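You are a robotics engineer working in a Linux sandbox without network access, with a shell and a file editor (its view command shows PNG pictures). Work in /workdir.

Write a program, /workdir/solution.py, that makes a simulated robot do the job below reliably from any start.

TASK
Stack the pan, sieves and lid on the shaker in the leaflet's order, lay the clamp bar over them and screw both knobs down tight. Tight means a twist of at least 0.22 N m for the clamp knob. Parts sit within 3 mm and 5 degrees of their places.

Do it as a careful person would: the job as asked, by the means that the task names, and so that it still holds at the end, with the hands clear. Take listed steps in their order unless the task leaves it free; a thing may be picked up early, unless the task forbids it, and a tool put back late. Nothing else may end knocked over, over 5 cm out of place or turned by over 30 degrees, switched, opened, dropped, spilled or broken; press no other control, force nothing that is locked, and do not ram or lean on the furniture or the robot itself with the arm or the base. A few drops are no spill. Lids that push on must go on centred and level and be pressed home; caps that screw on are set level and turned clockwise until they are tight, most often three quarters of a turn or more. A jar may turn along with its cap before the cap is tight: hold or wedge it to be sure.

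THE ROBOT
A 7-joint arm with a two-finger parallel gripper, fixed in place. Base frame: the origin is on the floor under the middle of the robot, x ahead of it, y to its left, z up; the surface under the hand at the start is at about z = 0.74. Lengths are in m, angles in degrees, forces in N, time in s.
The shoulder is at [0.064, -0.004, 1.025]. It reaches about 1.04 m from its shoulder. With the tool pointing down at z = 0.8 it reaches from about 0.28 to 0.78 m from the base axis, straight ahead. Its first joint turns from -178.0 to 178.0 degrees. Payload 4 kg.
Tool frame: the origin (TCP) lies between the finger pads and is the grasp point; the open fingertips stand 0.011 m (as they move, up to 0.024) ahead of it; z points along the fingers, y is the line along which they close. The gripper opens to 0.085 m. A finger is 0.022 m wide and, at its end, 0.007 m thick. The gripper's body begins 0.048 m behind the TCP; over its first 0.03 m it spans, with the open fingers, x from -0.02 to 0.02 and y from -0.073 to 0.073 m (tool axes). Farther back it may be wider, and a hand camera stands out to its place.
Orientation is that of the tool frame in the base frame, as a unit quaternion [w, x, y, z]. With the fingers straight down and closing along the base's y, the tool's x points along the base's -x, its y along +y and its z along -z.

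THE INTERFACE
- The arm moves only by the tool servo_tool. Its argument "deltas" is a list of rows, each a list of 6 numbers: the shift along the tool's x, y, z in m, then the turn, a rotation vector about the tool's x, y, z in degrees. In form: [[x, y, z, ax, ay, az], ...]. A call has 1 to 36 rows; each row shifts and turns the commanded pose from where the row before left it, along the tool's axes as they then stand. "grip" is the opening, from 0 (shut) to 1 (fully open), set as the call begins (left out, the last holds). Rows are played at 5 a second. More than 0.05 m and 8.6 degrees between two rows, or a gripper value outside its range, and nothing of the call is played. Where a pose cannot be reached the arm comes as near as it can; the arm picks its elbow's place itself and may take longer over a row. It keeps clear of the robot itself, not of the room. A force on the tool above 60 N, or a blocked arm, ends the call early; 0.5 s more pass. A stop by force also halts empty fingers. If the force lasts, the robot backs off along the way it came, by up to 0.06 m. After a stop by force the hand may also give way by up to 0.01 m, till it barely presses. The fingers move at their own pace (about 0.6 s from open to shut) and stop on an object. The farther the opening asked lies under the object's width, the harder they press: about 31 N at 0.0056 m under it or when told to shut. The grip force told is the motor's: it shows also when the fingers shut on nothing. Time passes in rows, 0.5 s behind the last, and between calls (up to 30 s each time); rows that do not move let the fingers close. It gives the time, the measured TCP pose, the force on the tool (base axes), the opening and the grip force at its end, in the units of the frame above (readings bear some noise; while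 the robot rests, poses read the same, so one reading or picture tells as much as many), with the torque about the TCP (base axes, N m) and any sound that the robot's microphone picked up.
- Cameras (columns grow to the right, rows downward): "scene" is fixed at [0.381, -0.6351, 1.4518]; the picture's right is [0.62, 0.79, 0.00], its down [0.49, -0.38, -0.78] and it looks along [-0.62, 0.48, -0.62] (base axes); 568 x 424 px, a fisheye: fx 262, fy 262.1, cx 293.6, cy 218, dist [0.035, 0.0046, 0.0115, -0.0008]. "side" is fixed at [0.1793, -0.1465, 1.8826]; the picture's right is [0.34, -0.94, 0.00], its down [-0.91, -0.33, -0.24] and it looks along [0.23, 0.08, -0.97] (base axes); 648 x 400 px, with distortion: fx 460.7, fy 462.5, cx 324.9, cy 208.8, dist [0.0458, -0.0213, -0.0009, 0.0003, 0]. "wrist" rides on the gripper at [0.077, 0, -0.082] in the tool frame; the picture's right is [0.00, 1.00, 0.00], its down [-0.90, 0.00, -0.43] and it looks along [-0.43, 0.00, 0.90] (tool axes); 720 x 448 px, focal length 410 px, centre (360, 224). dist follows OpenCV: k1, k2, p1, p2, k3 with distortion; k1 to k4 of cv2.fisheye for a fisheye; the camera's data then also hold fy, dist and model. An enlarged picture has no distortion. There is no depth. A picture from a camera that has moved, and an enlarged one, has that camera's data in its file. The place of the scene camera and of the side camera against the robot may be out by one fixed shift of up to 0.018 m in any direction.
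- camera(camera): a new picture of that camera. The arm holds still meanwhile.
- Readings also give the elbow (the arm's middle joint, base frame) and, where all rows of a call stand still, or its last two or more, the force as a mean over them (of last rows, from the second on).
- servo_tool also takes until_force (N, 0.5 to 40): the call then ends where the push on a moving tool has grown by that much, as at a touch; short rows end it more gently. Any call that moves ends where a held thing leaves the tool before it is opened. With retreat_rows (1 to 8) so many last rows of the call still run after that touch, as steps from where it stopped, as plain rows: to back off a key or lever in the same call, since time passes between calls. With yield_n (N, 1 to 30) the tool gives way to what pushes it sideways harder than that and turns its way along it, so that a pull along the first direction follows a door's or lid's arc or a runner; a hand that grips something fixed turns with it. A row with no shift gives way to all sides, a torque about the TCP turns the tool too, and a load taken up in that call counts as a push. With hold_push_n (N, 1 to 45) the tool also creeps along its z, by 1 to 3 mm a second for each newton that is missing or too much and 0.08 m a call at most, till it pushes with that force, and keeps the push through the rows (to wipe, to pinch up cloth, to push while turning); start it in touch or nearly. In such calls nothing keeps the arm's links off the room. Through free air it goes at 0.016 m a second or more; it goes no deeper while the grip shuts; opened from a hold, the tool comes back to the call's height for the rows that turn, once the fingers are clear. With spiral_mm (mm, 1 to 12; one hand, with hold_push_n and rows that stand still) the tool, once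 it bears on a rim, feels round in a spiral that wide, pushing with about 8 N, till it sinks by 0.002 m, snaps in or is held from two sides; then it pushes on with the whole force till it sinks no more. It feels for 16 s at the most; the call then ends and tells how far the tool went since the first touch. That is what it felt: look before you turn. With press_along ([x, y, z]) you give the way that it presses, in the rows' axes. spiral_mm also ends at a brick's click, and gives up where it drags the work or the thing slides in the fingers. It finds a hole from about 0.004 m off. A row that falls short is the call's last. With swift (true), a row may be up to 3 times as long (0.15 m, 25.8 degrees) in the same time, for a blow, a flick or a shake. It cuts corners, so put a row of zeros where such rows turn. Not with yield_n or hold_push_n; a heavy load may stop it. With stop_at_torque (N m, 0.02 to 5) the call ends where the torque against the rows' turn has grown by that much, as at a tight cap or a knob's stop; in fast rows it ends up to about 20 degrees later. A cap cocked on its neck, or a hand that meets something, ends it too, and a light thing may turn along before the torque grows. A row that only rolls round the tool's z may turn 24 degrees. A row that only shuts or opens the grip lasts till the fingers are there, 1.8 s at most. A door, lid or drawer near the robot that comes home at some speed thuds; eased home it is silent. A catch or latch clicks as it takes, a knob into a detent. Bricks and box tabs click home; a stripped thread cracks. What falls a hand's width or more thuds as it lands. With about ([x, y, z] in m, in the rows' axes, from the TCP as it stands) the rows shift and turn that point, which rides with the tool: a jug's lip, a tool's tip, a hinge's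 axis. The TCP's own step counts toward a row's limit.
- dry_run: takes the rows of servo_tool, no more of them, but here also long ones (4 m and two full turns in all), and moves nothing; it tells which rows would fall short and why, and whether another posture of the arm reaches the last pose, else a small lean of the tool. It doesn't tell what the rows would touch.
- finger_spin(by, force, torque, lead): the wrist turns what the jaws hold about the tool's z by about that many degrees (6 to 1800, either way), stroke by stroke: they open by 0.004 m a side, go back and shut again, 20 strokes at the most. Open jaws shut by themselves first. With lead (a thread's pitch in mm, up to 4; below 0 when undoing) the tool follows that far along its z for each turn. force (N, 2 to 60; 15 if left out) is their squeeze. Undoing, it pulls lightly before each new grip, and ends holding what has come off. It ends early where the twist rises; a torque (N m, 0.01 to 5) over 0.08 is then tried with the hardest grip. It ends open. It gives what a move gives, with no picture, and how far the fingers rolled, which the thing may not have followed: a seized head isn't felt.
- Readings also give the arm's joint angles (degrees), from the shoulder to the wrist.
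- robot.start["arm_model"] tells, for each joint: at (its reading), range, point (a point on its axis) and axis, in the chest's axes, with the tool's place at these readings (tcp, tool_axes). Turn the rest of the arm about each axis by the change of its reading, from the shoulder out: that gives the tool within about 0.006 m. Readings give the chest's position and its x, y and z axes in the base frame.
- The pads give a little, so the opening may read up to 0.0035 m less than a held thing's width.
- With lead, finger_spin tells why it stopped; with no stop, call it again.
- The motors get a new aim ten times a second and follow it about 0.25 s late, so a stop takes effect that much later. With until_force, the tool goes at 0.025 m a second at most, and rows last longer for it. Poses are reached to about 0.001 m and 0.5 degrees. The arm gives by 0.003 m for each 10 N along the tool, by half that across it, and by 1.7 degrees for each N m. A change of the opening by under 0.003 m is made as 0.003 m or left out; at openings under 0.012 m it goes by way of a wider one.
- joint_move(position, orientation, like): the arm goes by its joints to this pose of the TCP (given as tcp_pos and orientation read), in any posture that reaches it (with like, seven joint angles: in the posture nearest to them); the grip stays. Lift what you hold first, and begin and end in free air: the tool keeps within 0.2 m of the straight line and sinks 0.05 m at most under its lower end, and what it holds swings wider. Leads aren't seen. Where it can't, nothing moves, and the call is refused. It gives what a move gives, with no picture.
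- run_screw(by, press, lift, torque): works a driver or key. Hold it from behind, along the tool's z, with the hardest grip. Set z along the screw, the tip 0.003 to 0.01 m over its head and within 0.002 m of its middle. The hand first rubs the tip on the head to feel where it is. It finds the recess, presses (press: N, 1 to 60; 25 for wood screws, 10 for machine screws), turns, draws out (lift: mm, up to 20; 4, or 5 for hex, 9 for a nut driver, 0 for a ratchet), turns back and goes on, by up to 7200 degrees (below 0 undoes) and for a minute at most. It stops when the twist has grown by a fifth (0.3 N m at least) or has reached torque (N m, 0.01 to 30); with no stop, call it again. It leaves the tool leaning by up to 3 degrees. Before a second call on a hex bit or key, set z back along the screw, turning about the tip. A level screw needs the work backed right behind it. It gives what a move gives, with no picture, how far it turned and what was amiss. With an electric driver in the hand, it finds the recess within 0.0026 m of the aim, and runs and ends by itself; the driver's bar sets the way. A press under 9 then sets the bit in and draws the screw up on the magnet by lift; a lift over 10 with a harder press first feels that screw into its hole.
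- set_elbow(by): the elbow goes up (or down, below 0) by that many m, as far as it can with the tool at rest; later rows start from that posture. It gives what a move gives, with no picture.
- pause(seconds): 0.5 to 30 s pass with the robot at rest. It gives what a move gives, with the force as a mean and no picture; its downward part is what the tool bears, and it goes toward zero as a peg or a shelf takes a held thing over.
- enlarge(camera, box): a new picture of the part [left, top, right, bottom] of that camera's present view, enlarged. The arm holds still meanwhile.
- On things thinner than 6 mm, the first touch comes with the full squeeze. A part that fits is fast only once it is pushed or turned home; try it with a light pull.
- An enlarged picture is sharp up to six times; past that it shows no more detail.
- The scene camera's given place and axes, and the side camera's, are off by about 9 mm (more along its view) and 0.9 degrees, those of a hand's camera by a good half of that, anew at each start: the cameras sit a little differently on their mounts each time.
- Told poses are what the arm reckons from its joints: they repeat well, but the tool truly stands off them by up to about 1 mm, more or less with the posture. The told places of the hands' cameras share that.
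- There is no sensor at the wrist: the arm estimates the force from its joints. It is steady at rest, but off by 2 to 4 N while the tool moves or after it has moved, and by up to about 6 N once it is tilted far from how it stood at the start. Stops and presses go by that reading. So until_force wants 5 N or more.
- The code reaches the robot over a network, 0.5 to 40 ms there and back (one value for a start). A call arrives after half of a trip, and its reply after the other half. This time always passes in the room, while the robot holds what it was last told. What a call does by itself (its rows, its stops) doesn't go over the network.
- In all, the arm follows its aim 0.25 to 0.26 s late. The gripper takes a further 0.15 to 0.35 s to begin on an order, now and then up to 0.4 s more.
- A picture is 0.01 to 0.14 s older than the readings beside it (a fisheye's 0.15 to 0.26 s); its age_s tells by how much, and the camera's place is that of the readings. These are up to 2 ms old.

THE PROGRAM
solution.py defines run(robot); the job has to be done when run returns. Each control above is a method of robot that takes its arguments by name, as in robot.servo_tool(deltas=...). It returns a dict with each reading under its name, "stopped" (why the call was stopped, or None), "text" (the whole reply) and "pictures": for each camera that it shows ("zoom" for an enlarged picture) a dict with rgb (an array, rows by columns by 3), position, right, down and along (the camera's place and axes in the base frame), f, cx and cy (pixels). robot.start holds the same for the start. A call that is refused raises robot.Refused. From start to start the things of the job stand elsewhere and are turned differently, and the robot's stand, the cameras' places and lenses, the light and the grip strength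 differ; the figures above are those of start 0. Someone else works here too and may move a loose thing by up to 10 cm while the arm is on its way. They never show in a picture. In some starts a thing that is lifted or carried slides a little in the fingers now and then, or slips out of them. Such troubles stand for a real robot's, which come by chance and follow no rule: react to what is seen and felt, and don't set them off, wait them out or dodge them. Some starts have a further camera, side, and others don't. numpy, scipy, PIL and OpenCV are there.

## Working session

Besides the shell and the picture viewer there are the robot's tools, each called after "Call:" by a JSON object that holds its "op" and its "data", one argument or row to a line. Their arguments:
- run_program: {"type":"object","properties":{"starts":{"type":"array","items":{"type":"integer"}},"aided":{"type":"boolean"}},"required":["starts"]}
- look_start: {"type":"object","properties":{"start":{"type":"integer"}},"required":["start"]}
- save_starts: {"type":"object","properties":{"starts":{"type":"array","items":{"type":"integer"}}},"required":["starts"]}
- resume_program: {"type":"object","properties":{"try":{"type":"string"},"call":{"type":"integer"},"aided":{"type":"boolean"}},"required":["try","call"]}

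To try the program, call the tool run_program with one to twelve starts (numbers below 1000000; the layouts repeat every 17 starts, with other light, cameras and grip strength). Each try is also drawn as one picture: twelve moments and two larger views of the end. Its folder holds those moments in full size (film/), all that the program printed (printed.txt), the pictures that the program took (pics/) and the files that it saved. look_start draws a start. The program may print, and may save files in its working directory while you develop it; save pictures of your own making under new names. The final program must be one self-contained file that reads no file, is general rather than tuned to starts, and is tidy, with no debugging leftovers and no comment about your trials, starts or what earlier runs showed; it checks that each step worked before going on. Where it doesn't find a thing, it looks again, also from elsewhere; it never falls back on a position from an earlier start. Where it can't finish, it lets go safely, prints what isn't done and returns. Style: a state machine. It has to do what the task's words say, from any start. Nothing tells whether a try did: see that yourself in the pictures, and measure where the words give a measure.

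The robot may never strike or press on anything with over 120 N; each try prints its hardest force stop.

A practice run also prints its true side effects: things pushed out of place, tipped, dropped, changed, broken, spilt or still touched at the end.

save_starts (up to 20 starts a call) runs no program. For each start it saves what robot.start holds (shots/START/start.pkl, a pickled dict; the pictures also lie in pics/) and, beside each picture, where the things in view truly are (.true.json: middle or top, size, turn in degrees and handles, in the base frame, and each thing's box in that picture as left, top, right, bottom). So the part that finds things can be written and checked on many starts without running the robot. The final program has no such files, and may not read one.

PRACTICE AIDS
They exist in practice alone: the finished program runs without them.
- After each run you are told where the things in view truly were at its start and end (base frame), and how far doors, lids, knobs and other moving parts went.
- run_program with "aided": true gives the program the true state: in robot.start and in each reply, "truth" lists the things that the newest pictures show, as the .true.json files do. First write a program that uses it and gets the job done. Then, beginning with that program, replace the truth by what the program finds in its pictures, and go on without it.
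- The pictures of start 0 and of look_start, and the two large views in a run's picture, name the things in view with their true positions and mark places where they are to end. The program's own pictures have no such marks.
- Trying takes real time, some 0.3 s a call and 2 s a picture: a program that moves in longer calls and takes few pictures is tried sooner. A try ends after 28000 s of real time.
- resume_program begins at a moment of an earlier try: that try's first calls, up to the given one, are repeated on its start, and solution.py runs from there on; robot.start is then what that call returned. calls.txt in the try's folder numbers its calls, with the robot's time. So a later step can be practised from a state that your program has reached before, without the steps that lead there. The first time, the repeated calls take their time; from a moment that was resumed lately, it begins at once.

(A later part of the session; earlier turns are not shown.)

```bash
cd /workdir; cat src/d_plan.py src/e_arm.py
```

```text
# ---------------------------------------------------------------- reach and clearance

SHOULDER, UPPER_ARM, FOREARM, HAND_LONG = np.array([0.06, 0.0, 1.025]), 0.4208, 0.3143, 0.3095
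ROOMY, APPROACH, HIGH = 0.03, 0.08, 1.15


def posture(pose):
    """The joint angles, elbow and wrist for a pose, with the elbow up; None if it is out of easy reach."""
    axes = turn(*pose[3:])
    wrist = pose[:3] + HAND_LONG * axes[:, 2]
    x, y, z = wrist - SHOULDER
    bend = np.arccos(np.clip((x * x + y * y + z * z - UPPER_ARM ** 2 - FOREARM ** 2) / (2 * UPPER_ARM * FOREARM), -1, 1))
    swing = np.arctan2(y, x)
    dip = np.arctan2(np.hypot(x, y), z) - np.arctan2(FOREARM * np.sin(bend), UPPER_ARM + FOREARM * np.cos(bend))
    hand = turn(np.degrees(swing), -np.degrees(dip + bend)).T @ axes * [-1, 1, -1]
    joints = np.degrees([swing, dip, 0, bend, -np.arctan2(hand[1, 2], hand[0, 2]), np.arccos(np.clip(hand[2, 2], -1, 1)),
                         -np.arctan2(hand[2, 1], -hand[2, 0])])
    if hand[1, 1] > 0.9995:     # only a hand in the arm's plane can bend through the stretched wrist
        joints[4:] = 0, np.degrees(np.arctan2(hand[0, 2], hand[2, 2])), 0
    elif joints[5] < 15 or abs(joints[4]) > 120:
        return None
    if not (16 < joints[3] < 141 and abs(joints[5]) < 114 and abs(joints[6]) < 168 and np.hypot(x, y) > 0.1):
        return None
    return joints, SHOULDER + UPPER_ARM * turn(joints[0], -joints[1])[:, 2], wrist


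def skin(points, spacing=0.01):
    """Points spread over the surface of the convex hull of these points."""
    cloud = []
    for a, b, c in points[ConvexHull(points).simplices]:
        count = int(max(np.linalg.norm(b - a), np.linalg.norm(c - a), np.linalg.norm(c - b)) / spacing * 1.5) + 2
        u, v = np.triu_indices(count)
        cloud.append(a + np.outer(u, b - a) / (count - 1) + np.outer(count - 1 - v, c - a) / (count - 1))
    cloud = np.concatenate(cloud)
    return np.r_[points, cloud[np.unique(np.round(cloud / spacing), axis=0, return_index=True)[1]]]


@lru_cache(maxsize=None)
def hand_cloud(gap):
    """Points on the fingers, the gripper's body, the camera and its bracket."""
    body = [prism(0.04, 0.075, 0.16), prism(0.046, 0.16, 0.3), corners((0.03, 0.105), (-0.015, 0.015), (0.08, 0.127)),
            corners((0.03, 0.072), (-0.046, 0.046), (0.142, 0.175)), corners((-0.052, -0.03), (-0.02, 0.02), (0.083, 0.133))]
    return np.concatenate([skin(solid) for solid in finger_solids(gap) + body])


class Room:
    """Convex obstacles on the bench."""

    def __init__(self, solids, bench):
        self.bench = bench
        self.planes = [np.unique(ConvexHull(solid).equations.round(5), axis=0) for solid in solids]
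        self.low = np.array([solid.min(0) for solid in solids]) - ROOMY
        self.high = np.array([solid.max(0) for solid in solids]) + ROOMY

    def distance(self, points):
        least = ROOMY
        for index in np.flatnonzero(((self.low < points.max(0)) & (self.high > points.min(0))).all(1)):
            near = points[((points > self.low[index]) & (points < self.high[index])).all(1)]
            if len(near):
                least = min(least, (near @ self.planes[index][:, :3].T + self.planes[index][:, 3]).max(1).min())
        return least

    def clearance(self, poses, cloud):
        """The least distance of hand and arm from the obstacles, up to ROOMY; below 0 if a pose cannot be taken."""
        least = ROOMY
        for pose in poses:
            arm = posture(pose)
            if arm is None:
                return -1.0
            points = carried(frame(pose), cloud)
            links = np.r_[np.linspace(SHOULDER, arm[1], 20), np.linspace(arm[1], arm[2], 20)] - 0.055 * UP
            least = min(least, self.distance(points), self.distance(links))
            if least < 0 or points[:, 2].min() < self.bench - 0.003:
                return -1.0
        return least


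def polar(pose):
    """A pose as radius, bearing, height, heading against the bearing, lean and cant."""
    bearing = np.degrees(np.arctan2(pose[1] - SHOULDER[1], pose[0] - SHOULDER[0]))
    return np.array([np.linalg.norm(pose[:2] - SHOULDER[:2]), bearing, pose[2], wrap(pose[3] - bearing), *pose[4:]])


def unpolar(place):
    return np.r_[SHOULDER[:2] + place[0] * turn(place[1])[:2, 0], place[2], place[1] + place[3], place[4:]]


def sweep(start, end, stride, swivel, eased=False):
    """Poses from just after start to end, on an arc round the base that keeps the wrist within its range."""
    first, last = polar(start), polar(end)
    change = last - first
    length = np.linalg.norm([change[0], np.radians(change[1]) * max(first[0], last[0]), change[2]])
    angle = abs(change[1] + change[3]) + np.linalg.norm(change[4:])
    count = int(max(length / stride, angle / swivel) * (np.pi / 2 if eased else 1)) + 1
    shares = np.arange(1, count + 1) / count
    return [unpolar(first + share * change) for share in ((1 - np.cos(np.pi * shares)) / 2 if eased else shares)]


def lifted(pose, height):
    """The pose at this height or above, drawn in or out as far as the arm needs."""
    place = polar(pose)
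    place[2] = max(height, place[2])
    for shift in sorted(np.arange(-0.3, 0.15, 0.01), key=abs):
        moved = unpolar(place + [shift, 0, 0, 0, 0, 0])
        if posture(moved) is not None:
            return moved
    return unpolar(place)


def plan_route(room, cloud, start, goal):
    """The lowest way up, across and down that is as roomy as its ends allow; None if there is none."""
    ends = [max(room.clearance([pose], cloud), 0.0) for pose in (start, goal)]
    best = -np.inf, None
    for height in room.bench + np.arange(0.09, 0.46, 0.03):
        way = [start, lifted(start, height), lifted(goal, height), goal]
        legs = [room.clearance(sweep(a, b, 0.012, 4), cloud) for a, b in zip(way, way[1:])]
        spare = min(legs[0] - 0.5 * ends[0], legs[1] - 0.8 * ROOMY, legs[2] - 0.5 * ends[1])
        if min(legs) > 0.002 and spare > best[0]:
            best = spare, way[1:]
        if best[0] >= 0:
            break
    return best[1]


def plan_low_route(room, cloud, start, goal):
    """A way for a load, which stays at its height for as long as it can and climbs only near the goal."""
    level = sweep(start, np.r_[goal[:2], start[2], goal[3:]], 0.012, 4)
    free = list(takewhile(lambda pose: room.clearance([pose], cloud) >= 0.8 * ROOMY, level))
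    for via in free[:3:-2] if goal[2] > start[2] else ():
        if room.clearance(sweep(via, lifted(via, goal[2]), 0.02, 4), cloud) >= 0.8 * ROOMY:
            way = plan_route(room, cloud, via, goal)
            if way is not None:
                return [via, *way]
            break
    return plan_route(room, cloud, start, goal)


# ---------------------------------------------------------------- grips

LEANS = (0, 10, -10, 20, -20, 28, -28, 36)
LEAN_BACK, LEAN_FORTH = -40, 85     # the most that the hand leans near the bench: the camera hinders it backwards
TIPS_BACK = 66                      # let go with less tilt than this, a part falls onto its foot
FULL_GAP = 0.085


@dataclass
class Grip:
    pose: np.ndarray
    width: float
    opening: float
    across: bool = False    # it spans a toppled part, which is to be set upright on the bench first


def grip_pose(kind, pose, heading, side, lean, cant):
    """The tool's pose that grips a part at these angles to it, with the fingertips at the kind's height."""
    sunk = 0.008 * abs(np.sin(np.radians(lean))) + (kind.opening / 2 - 0.003) * abs(np.sin(np.radians(cant)))
    pinch = np.r_[turn(heading) @ [0, side * kind.aside, kind.tips + 0.006 + sunk], heading, lean, cant]
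    return pose_of(frame(pose) @ frame(backed(pinch, tip_depth(kind.width) - 0.006)))


def backed(pose, by):
    """The tool's pose drawn back along its own axis."""
    return np.r_[pose[:3] + by * turn(*pose[3:])[:, 2], pose[3:]]


def hold_of(grip, pose):
    """A part's frame in the tool's, if the pads turn it halfway square to themselves."""
    pinch = frame([0, 0, -0.016, 0, 0, 0])
    hold = np.linalg.inv(frame(grip) @ pinch) @ frame(pose)
    askew = np.cross(hold[:3, 2] * [1, 0, 1], hold[:3, 2])
    hold[:3] = Rotation.from_rotvec(-askew / 2).as_matrix() @ hold[:3]
    return pinch @ hold


def crowding(clearance):
    return np.inf if clearance < 0.002 else 12 * max(1 - clearance / 0.018, 0) ** 2


def plan_seating(room, kind, hold, seat):
    """The turn of the seat about its axis at which the hand has most room to come down, and its cost."""
    best, options = (np.inf, None), []
    for heading in seat[3] + np.arange(0, 360, 180 if kind is BAR else 6):
        turned = np.r_[seat[:3], heading, 0, 0]
        tool = pose_of(frame(turned) @ np.linalg.inv(hold))
        options.append(((polar(tool)[3] / 120) ** 2, turned, tool))
    for cost, turned, tool in sorted(options, key=lambda option: option[0]):
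        if cost < best[0]:
            rises = np.arange(0, max(room.bench + ROD_TOP + 0.06 - tool[2], 0.05), 0.015)
            cost += crowding(room.clearance([raised(tool, rise) for rise in rises], hand_cloud(kind.opening)))
            best = min(best, (cost, turned), key=lambda choice: choice[0])
    return best


def approach_cost(room, grip):
    way = [backed(grip.pose, by) for by in (0, 0.01, 0.025, 0.05, APPROACH)]
    return crowding(min(room.clearance(way, hand_cloud(grip.opening)), room.clearance(way[:1], hand_cloud(grip.width))))


def turning_cost(pose, now):
    """What speaks against a grip at this pose: a twisted wrist, and a hand that hovers elsewhere."""
    there = np.linalg.norm(backed(pose, APPROACH)[:3] - now[:3]) < 0.02 and abs(wrap(pose[3] - now[3])) < 15
    return (polar(pose)[3] / 120) ** 2 + (0 if there else 1)


def plan_grip(room, seat_room, kind, pose, seat, now):
    """The grip that is roomy both at the part and at its seat, and leans and turns least; None if there is none."""
    first = 0.0 if kind.period else polar(pose)[1] - pose[3]
    options = []
    for heading, side, lean, cant in product(first + np.arange(0, 360, kind.period or 15), (1, -1)[:1 + bool(kind.aside)],
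                                             LEANS, kind.cants):
        tool = grip_pose(kind, pose, heading, side, lean, cant)
        if tilt_of(tool) < 50:
            cost = turning_cost(tool, now) + abs(lean) / 12 + abs(cant) / 3
            options.append((cost, Grip(tool, kind.width, kind.opening), (side, lean)))
    best, seatings = (np.inf, None), {}
    for cost, grip, manner in sorted(options, key=lambda option: option[0]):
        if cost < best[0]:
            cost += approach_cost(room, grip)
        if cost < best[0]:
            if manner not in seatings:
                seatings[manner] = plan_seating(seat_room, kind, hold_of(grip.pose, pose), seat)[0]
            best = min(best, (cost + seatings[manner], grip), key=lambda choice: choice[0])
    return best[1]


def grips_across(room, kind, pose, now):
    """The grips that span a toppled part: first those from which the hand can turn it most upright."""
    width, opening = 2 * kind.radius, min(2 * kind.radius + 0.014, FULL_GAP)
    fingers = np.concatenate(finger_solids(width) + finger_solids(opening))
    options = []
    for heading, lean in product(range(0, 360, 180 if kind is BAR else 12), range(LEAN_BACK, 190, 4)):
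        tool = pose_of(frame(pose) @ frame(backed(np.array([0, 0, kind.waist, heading, lean, 0]), tip_depth(width) - 0.006)))
        if LEAN_BACK - 1 < tool[4] < 50 and abs(tool[5]) < 15:
            tool[2] += max(room.bench + 0.0015 - carried(frame(tool), fingers)[:, 2].min(), 0)
            cost = max(lean, 20) / 10 if lean < LEAN_FORTH + TIPS_BACK else 30 + abs(tool[4]) / 10
            options.append((cost + turning_cost(tool, now) + abs(tool[5]) / 3, Grip(tool, width, opening, across=True)))
    options = [(cost + approach_cost(room, grip), grip) for cost, grip in options]
    return [grip for cost, grip in sorted(options, key=lambda option: option[0]) if cost < np.inf]


def ways_to_set_down(room, top, kind, hold, grip, now):
    """Ways that bring a held part down onto a free spot of the bench, the most upright and roomy first.

    A part that cannot be turned far enough to fall onto its foot is laid down flat on its head.
    """
    upright = wrap(np.degrees(np.arctan2(hold[0, 2], hold[2, 2])) - 90) + 90
    leans = [min(upright, LEAN_FORTH)] if upright < LEAN_FORTH + TIPS_BACK else []
    cloud = np.r_[hand_cloud(grip.opening), carried(hold, skin(kind.solid))]
    spots, edges = level_grid(*WORK_AREA, room.bench, 0.03).reshape(-1, 3), ConvexHull(top[:, :2]).equations
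    spots = spots[(spots[:, :2] @ edges[:, :2].T + edges[:, 2]).max(1) < -0.12]

    def effort(pose):
        return np.linalg.norm(pose[:2] - now[:2]) + 3 * abs(polar(pose)[0] - 0.45) + abs(wrap(pose[3] - now[3])) / 600

    for lean, margin in product([*leans, upright - 180] if upright > 120 else leans, (0.04, 0.015, -0.015)):
        low = lean > LEANS[-1] + 8
        load = carried(frame([0, 0, 0, 0, lean, 0]) @ hold, kind.solid)
        lowest = min(load[:, 2].min(), (hand_cloud(grip.opening) @ turn(0, lean)[2]).min() - 0.012 * low)
        around = skin(prism(np.abs(kind.solid[:, 0]).max() + margin, 0.01, SIEVE_HIGH), 0.02)
        headings = [(spot, polar(np.r_[spot, 0, 0, 0])[1] + twist) for spot in spots if room.distance(around + spot) >= ROOMY
                    for twist in ((0,) if low else range(-150, 151, 30))]
        poses = [np.r_[spot - turn(heading) @ np.r_[load[:, :2].mean(0), lowest], heading, lean, 0] for spot, heading in headings]
        for pose in sorted(poses, key=effort):
            way = [raised(pose, 0.04), pose]
            if low:
                way = [np.r_[pose[:2], pose[2] + 0.07, pose[3], 10, 0], raised(pose, 0.07), pose]
            if approach_cost(room, replace(grip, pose=pose)) < 1 and room.clearance(sweep(*way[:2], 0.02, 8), cloud) > 0.01:
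                yield way


# ---------------------------------------------------------------- the arm

class Setback(Exception):
    """A step did not work as planned."""


class Arm:
    """Moves and pictures in terms of poses; every move starts from the measured pose."""
    MOST_ROWS, REST = 36, [[0.0] * 6] * 2

    def __init__(self, robot):
        self.robot = robot
        self.note(robot.start)

    def note(self, reply):
        w, *xyz = reply['orientation']
        self.tool = np.eye(4)
        self.tool[:3, :3], self.tool[:3, 3] = Rotation.from_quat([*xyz, w]).as_matrix() @ TOOL_DOWN, reply['tcp_pos']
        self.pose, self.gap, self.reply = pose_of(self.tool), reply['finger_gap'], reply

    def is_at(self, pose, within):
        twist = Rotation.from_matrix(self.tool[:3, :3].T @ turn(*pose[3:])).magnitude()
        return np.linalg.norm(pose[:3] - self.pose[:3]) < within and twist < 10 * within

    def follow(self, poses, **options):
        """Goes through these poses, one to a row. Returns why the arm stopped early, or None."""
        frames = [self.tool, *map(frame, poses)]
        steps = [np.linalg.inv(before) @ after for before, after in zip(frames, frames[1:])]
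        rows = [[*(TOOL_DOWN @ step[:3, 3]), *(TOOL_DOWN @ Rotation.from_matrix(step[:3, :3]).as_rotvec(degrees=True))]
                for step in steps] + self.REST
        for first in range(0, len(rows), self.MOST_ROWS):
            self.note(self.robot.servo_tool(deltas=np.array(rows[first:first + self.MOST_ROWS]).tolist(), **options))
            if self.reply['stopped']:
                return self.reply['stopped']
        return None

    def line(self, goal, stride):
        change = np.r_[goal[:3] - self.pose[:3], wrap(goal[3:] - self.pose[3:])]
        count = int(max(np.linalg.norm(change[:3]) / stride, np.linalg.norm(change[3:]) / 4)) + 1
        return [self.pose + change * row / count for row in range(1, count + 1)]

    def go(self, poses):
        stopped = self.follow(poses)
        if stopped or not self.is_at(poses[-1], 0.012):
            raise Setback(stopped or 'the arm fell short')

    def swing(self, goal):
        """A long move through free air."""
        self.go(sweep(self.pose, goal, 0.04, 7.5, eased=True))

    def slide(self, goal, stride=0.015):
        """A short, straight move through free air."""
        self.go(self.line(goal, stride))

    def touch(self, goal, stride, force):
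        """A straight move that ends at a touch. Returns whether it was stopped."""
        return bool(self.follow(self.line(goal, stride), until_force=force))

    def feel_down(self):
        """Presses down lightly and feels round until what is held sinks into its place."""
        down = TOOL_DOWN @ self.tool[:3, :3].T @ -UP
        self.note(self.robot.servo_tool(deltas=self.REST, hold_push_n=8, spiral_mm=3, press_along=down.tolist()))

    def set_gap(self, gap):
        self.note(self.robot.servo_tool(deltas=self.REST * 2, grip=min(gap / FULL_GAP, 1.0)))

    def is_twisted(self):
        """Whether the joints have drifted from the posture that the plans count on."""
        joints = self.reply['joint angles']
        return joints[1] < -2 or abs(joints[2]) > 40 or joints[5] < 10 or posture(self.pose) is None

    def straighten(self):
        """Draws the arm in, with the elbow up and the tool upright. Only high above the bench."""
        goal = unpolar(np.array([0.36, np.clip(polar(self.pose)[1], -60, 60), max(self.pose[2], HIGH), 0, 0, 0]))
        x, y, z, w = Rotation.from_matrix(turn(*goal[3:]) @ TOOL_DOWN).as_quat()
        like = posture(np.r_[goal[:2], HIGH, goal[3:]])[0]
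        self.note(self.robot.joint_move(position=goal[:3].tolist(), orientation=[w, x, y, z], like=like.tolist()))

    def spin(self, degrees, torque):
        """Turns a knob. Returns how far the fingers rolled, and whether the twist rose to the torque."""
        self.note(self.robot.finger_spin(by=degrees, force=20, torque=torque, lead=float(np.copysign(1.25, degrees))))
        stopped = self.reply['stopped'] or ''
        if stopped and 'torque' not in stopped:
            raise Setback(stopped)
        return abs(self.reply['fingers rolled']), bool(stopped)

    def view(self, mount):
        return View(self.robot.camera(camera='wrist')['pictures']['wrist'], self.tool, self.gap, mount)
```

```bash
cd /workdir; cat src/f_job.py
```

```text
# ---------------------------------------------------------------- the job

SURVEY = np.array([(0.42, 0.28, 1.16, 0, 12, 0), (0.60, 0.30, 1.17, 0, 32, 0), (0.62, -0.03, 1.17, 0, 32, 0),
                   (0.58, -0.36, 1.17, 0, 32, 0), (0.42, -0.38, 1.16, 0, 12, 0), (0.44, -0.05, 1.16, 0, 12, 0)])
PITCH = SIEVE_HIGH - SIEVE_FOOT
KNOB_SINKS = 0.0065         # how far a knob slips over its rod before the thread begins
KNOB_TURNS, TORQUE = 9, 0.4
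TRIES = 15


@dataclass(eq=False)
class Part:
    name: str
    kind: Kind
    colour: np.ndarray
    seat: np.ndarray            # where it is set down on the shaker
    entry: float                # how far above the seat it first meets something
    pose: np.ndarray = None     # where it was last seen
    missed: bool = False        # it may no longer be there
    tight: bool = False
    placed: bool = False
    setbacks: int = 0

    def is_over_seat(self):
        return np.linalg.norm(self.pose[:2] - self.seat[:2]) < 0.5 * self.kind.radius and tilt_of(self.pose) < 30


class State(Enum):
    SURVEY = auto()
    READ = auto()
    CHOOSE = auto()
    SEARCH = auto()
    LOCATE = auto()
    PICK = auto()
    CARRY = auto()
    SEAT = auto()
    SCREW = auto()
    VERIFY = auto()
    RECOVER = auto()
    PUT_BACK = auto()
    FINISH = auto()
    GIVE_UP = auto()
    END = auto()


class Job:
    """The state machine. Each state is the method of its name, which returns the next state."""

    def __init__(self, robot):
        self.arm = Arm(robot)
        self.mount, self.bench, self.wood = np.zeros(6), BENCH_ABOUT, None
        self.top = self.shaker = self.leaflet = None
        self.part = self.grip = self.hold = None    # the part in work, the way to grip it, its frame in the tool's
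        self.parts, self.views, self.trouble, self.surveys = [], [], '', 0

    def run(self):
        state = State.SURVEY
        while state is not State.END:
            state = self.step(state)

    def step(self, state):
        try:
            return getattr(self, state.name.lower())()
        except (Setback, self.arm.robot.Refused) as setback:
            self.trouble = str(setback)
            return State.END if state in (State.FINISH, State.GIVE_UP) else State.RECOVER

    # ------------------------------------------------------------ what is where

    def solids(self, parts):
        standing = [carried(frame(part.pose), part.kind.solid) for part in parts if part.pose is not None]
        return [*shaker_solids(self.shaker), leaflet_solid(self.leaflet), *standing]

    def room(self, without=None):
        return Room(self.solids(part for part in self.parts if part is not without), self.bench)

    def seat_room(self):
        return Room([*rod_solids(self.shaker), leaflet_solid(self.leaflet)], self.bench)

    def look(self):
        view = self.arm.view(self.mount)
        view.balance(self.wood)
        return view

    def adjust(self, views):
        calibration = calibrate(views, self.mount, self.bench)
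        if calibration is None:
            raise Setback('the camera cannot be calibrated')
        self.mount, self.bench = calibration

    def update(self, views, area=WORK_AREA, within=np.inf):
        """Looks for the loose parts, at most so far from their last places, and returns the shares of those seen."""
        loose = [part for part in self.parts if not part.placed]
        fixed = self.solids(part for part in self.parts if part.placed)
        found = find_parts(views, [view.clear_of(fixed) for view in views], area, self.bench, 0.45 if len(views) > 1 else 0.57)
        costs = np.full((len(loose), len(found)), 100.0)
        for row, part in enumerate(loose):
            for column, sighting in enumerate(found):
                moved = 0.05 if part.pose is None else np.linalg.norm(sighting.pose[:2] - part.pose[:2])
                if sighting.doubts.get(part.name, np.inf) < 1.0 and moved < within:
                    costs[row, column] = sighting.doubts[part.name] + min(moved, 0.15) * 5 - sighting.share
        seen = {}
        for row, column in zip(*linear_sum_assignment(costs)):
            if costs[row, column] < 100:
                loose[row].pose, loose[row].missed = found[column].pose, False
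                seen[loose[row]] = found[column].share
        return seen

    def spot_from(self, poses, area):
        """Looks from these poses for the part, upright or not. Returns whether it is seen."""
        part, views = self.part, []
        for pose in poses:
            if self.route(pose):
                self.travel(pose)
                views.append(self.look())
        if len(views) < 2:
            raise Setback('there is no clear way')
        upright = self.update(views, area).get(part, 0.0)
        if upright > 0.68:
            return True
        levels = {self.bench + PLATE, min(part.seat[2], self.bench + COLLAR_TOP + BAR_HIGH)}
        known = self.solids(other for other in self.parts if other is not part)
        pose, share = find_fallen(views, part.kind, part.colour, known, self.top, area, sorted(levels))
        fallen = share > max(upright + 0.04, 0.58)
        if fallen:
            part.pose, part.missed = pose, False
            if tilt_of(pose) < 4 and pose[2] < self.bench + 0.004:
                self.assume_standing()
        return fallen or upright > 0

    def spot_from_around(self):
        place, twist = self.part.pose, 20 * (self.part.setbacks % 3 - 1)
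        poses = [lifted(backed(np.r_[place[:2], self.bench, polar(place)[1] + heading + twist, -10, 0], 0.3), place[2] + 0.14)
                 for heading in (-100, 0, 100)]
        return self.spot_from(poses, place[:2] + np.array([[-0.22], [0.22]]))

    def resting_place(self):
        """Where the part belongs in the end: a knob is screwed down from its seat to the bar."""
        if self.part.kind is KNOB:
            return np.r_[self.part.seat[:2], self.bench + COLLAR_TOP + BAR_HIGH, self.part.seat[3:]]
        return self.part.seat

    def see_at(self, pose):
        """Measures how the part lies near this pose. Returns whether it is seen there."""
        on_rod = self.part.kind is KNOB and self.part.is_over_seat()
        pose, share = fit_on_rod(self.look(), self.resting_place()) if on_rod else fit_near([self.look()], self.part.kind, pose)
        if share > 0.5:
            self.part.pose = pose
        return share > 0.5

    # ------------------------------------------------------------ the hand

    def holds(self):
        return self.hold is not None and self.arm.gap > 0.4 * self.grip.width

    def held_pose(self):
        return pose_of(self.arm.tool @ self.hold)

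    def tool_at(self, pose, above):
        """The tool's pose that brings the held part so far above a pose."""
        return raised(pose_of(frame(pose) @ np.linalg.inv(self.hold)), above)

    def inspect_hold(self):
        """Measures how the part lies in the fingers."""
        if not self.holds():
            raise Setback(f'the {self.part.name} has left the fingers')
        view = self.look()
        pose, share = fit_held(view, self.part.kind, self.hold)
        if share < 0.5:
            raise Setback(f'the {self.part.name} is not seen in the fingers')
        self.hold = np.linalg.inv(view.tool) @ frame(pose)

    def choose_grip(self):
        """The best grip that the hand can get to: one to seat the part with, or else one across it."""
        part, now, room = self.part, self.arm.pose, self.room(self.part)
        grip = plan_grip(self.seat_room() if part.is_over_seat() else room, self.seat_room(), part.kind, part.pose, part.seat, now)
        if grip is not None and self.route(backed(grip.pose, APPROACH)):
            return grip
        return next((grip for grip in grips_across(room, part.kind, part.pose, now) if self.route(backed(grip.pose, APPROACH))), None)

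    def release(self):
        self.part.pose, self.hold = self.held_pose(), None
        self.arm.set_gap(self.grip.opening)

    def assume_standing(self):
        """Expects a part that has left the fingers to stand on the bench under them."""
        middle = carried(frame(self.part.pose), self.part.kind.waist * UP)
        self.part.pose = np.r_[middle[:2], self.bench, self.part.pose[3], 0, 0]

    def route(self, goal):
        cloud = hand_cloud(round(self.arm.gap, 3))
        if self.hold is None:
            return plan_route(self.room(), cloud, self.arm.pose, goal)
        load = carried(self.hold, skin(self.part.kind.solid))
        return plan_low_route(self.room(self.part), np.r_[cloud, load], self.arm.pose, goal)

    def travel(self, goal):
        way = self.route(goal)
        if way is None:
            raise Setback('there is no clear way')
        for pose in way:
            if not self.arm.is_at(pose, 0.004):
                self.arm.swing(pose)

    def withdraw(self):
        """Rises above everything and straightens the arm."""
        if self.arm.pose[2] < HIGH - 0.03:
            above = lifted(self.arm.pose, HIGH)
            for pose in (self.parts and self.route(above)) or [above]:
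                self.arm.follow(sweep(self.arm.pose, pose, 0.04, 7.5, eased=True))
        if self.arm.pose[2] < HIGH - 0.05:
            raise Setback('the arm cannot rise')
        self.arm.straighten()

    # ------------------------------------------------------------ states

    def survey(self):
        """Looks over the bench, calibrates the camera and finds the shaker and the leaflet."""
        self.surveys += 1
        self.arm.set_gap(FULL_GAP)
        views = [self.arm.view(self.mount)]
        self.withdraw()
        for pose in SURVEY + np.array([-0.04, 0.05, 0.02, 8, 3, 0]) * (self.surveys - 1):
            self.arm.swing(pose)
            views.append(self.arm.view(self.mount))
        self.wood = wood_hue(views)
        for view in views:
            view.balance(self.wood)
        self.adjust(views)
        shaker, self.leaflet = find_shaker(views, self.bench), find_leaflet(views, self.bench)
        if shaker is None or self.leaflet is None:
            raise Setback('the shaker or the leaflet is not found')
        for heading in (-90, 0, 90):
            self.arm.swing(np.r_[shaker[:2], self.bench + 0.34, polar(shaker)[1] + heading, 8, 0])
            views.append(self.look())
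        self.adjust(views)
        close = views[-3:]
        self.shaker, share = fit_outline(close, [view.clear_of() for view in close], shaker_outline,
                                         np.r_[shaker[:2], self.bench, shaker[3:]], [0.002, 0.002, 0, 1, 0, 0], 8)
        if share < 0.4:
            raise Setback('the shaker is not seen clearly')
        self.leaflet[2], self.views, self.top = self.bench, views, find_top(views, self.bench)
        return State.READ

    def read(self):
        """Reads the order from the leaflet and lists the parts with their seats."""
        for back, aside in ((0.18, 0.0), (0.25, 0.1), (0.15, -0.1)):
            x, y, _ = carried(frame(self.leaflet), [-back, aside, 0])
            self.travel(lifted(np.array([x, y, self.bench + 0.42, self.leaflet[3], 48, 0]), 0))
            colours = read_order(self.look(), self.leaflet)
            if colours:
                break
        else:
            raise Setback('the leaflet cannot be read')

        def seat(height, along=0.0):
            return np.r_[carried(frame(self.shaker), [along, 0, height]), self.shaker[3:]]

        stack = [('pan', PAN, GREY), *((f'{colour} sieve', SIEVE, SIEVES[colour]) for colour in colours), ('lid', LID, GREY)]
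        self.parts = [Part(*part, seat(PLATE + level * PITCH), SIEVE_FOOT) for level, part in enumerate(stack)]
        self.parts.append(Part('bar', BAR, TEAL, seat(COLLAR_TOP), ROD_TOP - COLLAR_TOP))
        self.parts += [Part('knob', KNOB, GREY, seat(ROD_TOP - KNOB_SINKS, side * ROD_SPAN), KNOB_SINKS) for side in (-1, 1)]
        self.update(self.views)
        return State.CHOOSE

    def choose(self):
        """Takes up the first part that is not yet in its place."""
        self.part = next((part for part in self.parts if not part.placed), None)
        if self.part is None:
            return State.FINISH
        if self.arm.is_twisted():
            self.withdraw()
        return State.SEARCH if self.part.pose is None or self.part.missed else State.LOCATE

    def search(self):
        """Looks for the part from three sides of its last place, and then all over the bench."""
        part = self.part
        self.arm.set_gap(FULL_GAP)
        if part.pose is None or not self.spot_from_around():
            poses = SURVEY + np.array([-0.02, 0.03, 0, 6, 2, 0]) * (part.setbacks % 3)
            if not (self.spot_from(poses, WORK_AREA) and self.spot_from_around()):
                part.pose = None
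                raise Setback(f'the {part.name} is not found')
        return State.LOCATE

    def locate(self):
        """Hovers over the part and looks where it and its neighbours now are."""
        part, arm, steady = self.part, self.arm, False
        for _ in range(4):
            before, self.grip = part.pose, self.choose_grip()
            part.missed = self.grip is None
            if part.missed:
                raise Setback(f'there is no way to grip the {part.name}')
            if abs(arm.gap - self.grip.opening) > 0.002:
                arm.set_gap(self.grip.opening)
            hover = backed(self.grip.pose, APPROACH)
            if not (steady and arm.is_at(hover, 0.025)):
                self.travel(hover)
            if steady:
                return State.PICK
            if tilt_of(before) < 3 and before[2] < self.bench + 0.004:
                part.missed = part not in self.update([self.look()], before[:2] + np.array([[-0.22], [0.22]]), 0.13)
            else:
                part.missed = not self.see_at(before)
            if part.missed:
                raise Setback(f'the {part.name} is no longer there')
            steady = np.linalg.norm(part.pose[:2] - before[:2]) < 0.015
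        raise Setback(f'the {part.name} does not stay in its place')

    def pick(self):
        """Grips the part and lifts it; a knob that is on its rod already stays there."""
        part, arm, grip = self.part, self.arm, self.grip
        arm.slide(backed(grip.pose, 0.04))
        part.missed = arm.touch(grip.pose, 0.005, 10)
        if part.missed:
            raise Setback(f'the fingers met something on their way to the {part.name}')
        hold = hold_of(arm.pose, part.pose)
        arm.set_gap(0.0)
        if abs(arm.gap - grip.width) > 0.0025 + 0.1 * grip.width:
            raise Setback(f'the {part.name} is not gripped')
        self.hold = hold
        if part.kind is KNOB and part.is_over_seat():
            return State.SEAT
        arm.slide(raised(grip.pose, 0.008 + (part.entry if part.is_over_seat() else SIEVE_FOOT)), 0.005)
        arm.slide(backed(grip.pose, APPROACH))
        return State.PUT_BACK if grip.across else State.CARRY

    def carry(self):
        """Brings the part over its seat and lines it up by what the camera shows of it."""
        part = self.part
        self.inspect_hold()
        seat = plan_seating(self.seat_room(), part.kind, self.hold, part.seat)[1]
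        if seat is None:
            raise Setback(f'there is no room to set the {part.name} down')
        part.seat = seat
        self.travel(self.tool_at(seat, part.entry + 0.02))
        for _ in range(3):
            before = self.tool_at(seat, 0)
            self.inspect_hold()
            self.arm.slide(self.tool_at(seat, part.entry + 0.005), 0.005)
            if np.abs((self.tool_at(seat, 0) - before) / [1, 1, 1, 1e3, 1e3, 1e3]).max() < 0.002:
                break
        self.arm.slide(self.tool_at(seat, part.entry + 0.003), 0.002)
        return State.SEAT

    def seat(self):
        """Lowers the part until it bears on its seat, and lets go only if it has sunk all the way."""
        part, arm = self.part, self.arm

        def is_high():
            return self.holds() and self.held_pose()[2] - part.seat[2] > 0.0025

        if is_high():
            arm.touch(raised(arm.pose, part.seat[2] - 0.003 - self.held_pose()[2]), 0.0015, 6)
        if is_high() and part.kind in (BAR, KNOB):
            arm.feel_down()
        if is_high():
            arm.slide(self.tool_at(self.held_pose(), part.entry + 0.01), 0.005)
            raise Setback(f'the {part.name} does not sink into its seat')
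        if not self.holds():
            raise Setback(f'the {part.name} has left the fingers')
        self.release()
        return State.SCREW if part.kind is KNOB else State.VERIFY

    def screw(self):
        """Sets the hand upright on the knob's axis and turns until the twist holds at a second try."""
        part, arm = self.part, self.arm
        part.pose[:2], part.pose[4:], part.tight = part.seat[:2], 0, False
        arm.slide(grip_pose(KNOB, part.pose, arm.pose[3] - part.pose[3], 1, 0, 0), 0.003)
        turned = 0.0
        while not part.tight and turned < 360 * KNOB_TURNS:
            rolled, stopped = arm.spin(720, TORQUE)
            turned += max(rolled, 90)
            if stopped:
                rolled, stopped = arm.spin(60, TORQUE)
                part.tight = stopped and rolled < 15
        return State.VERIFY

    def verify(self):
        """Rises from the part and checks that it sits in its place."""
        part, place = self.part, self.resting_place()
        self.arm.slide(raised(self.arm.pose, max(self.tool_height(place) + 0.06 - self.arm.pose[2], 0)))
        part.missed = not self.see_at(place)
        if part.missed:
            raise Setback(f'the {part.name} is not seen in its place')
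        off = np.linalg.norm([*(part.pose[:2] - place[:2]), max(part.pose[2] - place[2], 0)])
        if off > (0.0035 if part.kind is KNOB else 0.0025) or tilt_of(part.pose) > 3:
            raise Setback(f'the {part.name} sits askew or high')
        if part.kind is KNOB and not part.tight:
            raise Setback('the knob is not tight')
        part.placed = True
        return State.CHOOSE

    def tool_height(self, pose):
        return grip_pose(self.part.kind, pose, 0, 1, 0, 0)[2]

    def recover(self):
        """Decides how to go on after a setback, and frees the empty hand."""
        part, arm = self.part, self.arm
        if part is None:
            return State.SURVEY if self.surveys < 3 else State.GIVE_UP
        part.setbacks += 1
        if part.setbacks > TRIES + 2:
            return State.GIVE_UP
        if self.holds():
            return State.CARRY if part.setbacks % 3 and part.setbacks < TRIES and not self.grip.across else State.PUT_BACK
        if self.hold is not None:
            self.release()
            if part.is_over_seat():
                return State.VERIFY
            self.assume_standing()
            part.missed = True
        if self.grip is not None and np.linalg.norm(arm.pose[:3] - self.grip.pose[:3]) < 0.6 * APPROACH:
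            arm.set_gap(self.grip.opening)
            arm.slide(backed(self.grip.pose, APPROACH))
        elif part.kind is KNOB and np.linalg.norm(arm.pose[:2] - part.seat[:2]) < 0.02:
            arm.set_gap(part.kind.opening)
            if arm.pose[2] < self.tool_height(part.seat) + 0.03:
                return State.VERIFY
        return State.CHOOSE if part.setbacks < TRIES else State.GIVE_UP

    def put_back(self):
        """Sets the held part down on a free spot of the bench, as upright as may be, to be gripped anew."""
        part, arm = self.part, self.arm
        ways = ways_to_set_down(self.room(part), self.top, part.kind, self.hold, self.grip, arm.pose)
        way = next((way for way in islice(ways, 40) if self.route(way[0])), None)
        if way is None:
            raise Setback(f'there is no free spot for the {part.name}')
        self.travel(way[0])
        for pose in way[1:-1]:
            arm.swing(pose)
        arm.touch(raised(way[-1], -0.01 if len(way) == 2 else 0), 0.003, 6)
        self.release()
        arm.slide(backed(arm.pose, APPROACH))
        self.assume_standing()
        part.setbacks += 1
        return State.CHOOSE if part.setbacks < TRIES else State.GIVE_UP

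    def finish(self):
        self.withdraw()
        return State.END

    def give_up(self):
        """Tells what is left, sets down what is held and takes the hand away."""
        print('Not done:', ', '.join(part.name for part in self.parts if not part.placed) or 'everything', '-', self.trouble)
        if self.holds():
            self.arm.touch(raised(self.arm.pose, self.bench - 0.01 - self.held_pose()[2]), 0.005, 6)
            self.release()
            self.arm.slide(backed(self.arm.pose, APPROACH))
        return State.FINISH


def run(robot):
    Job(robot).run()
```

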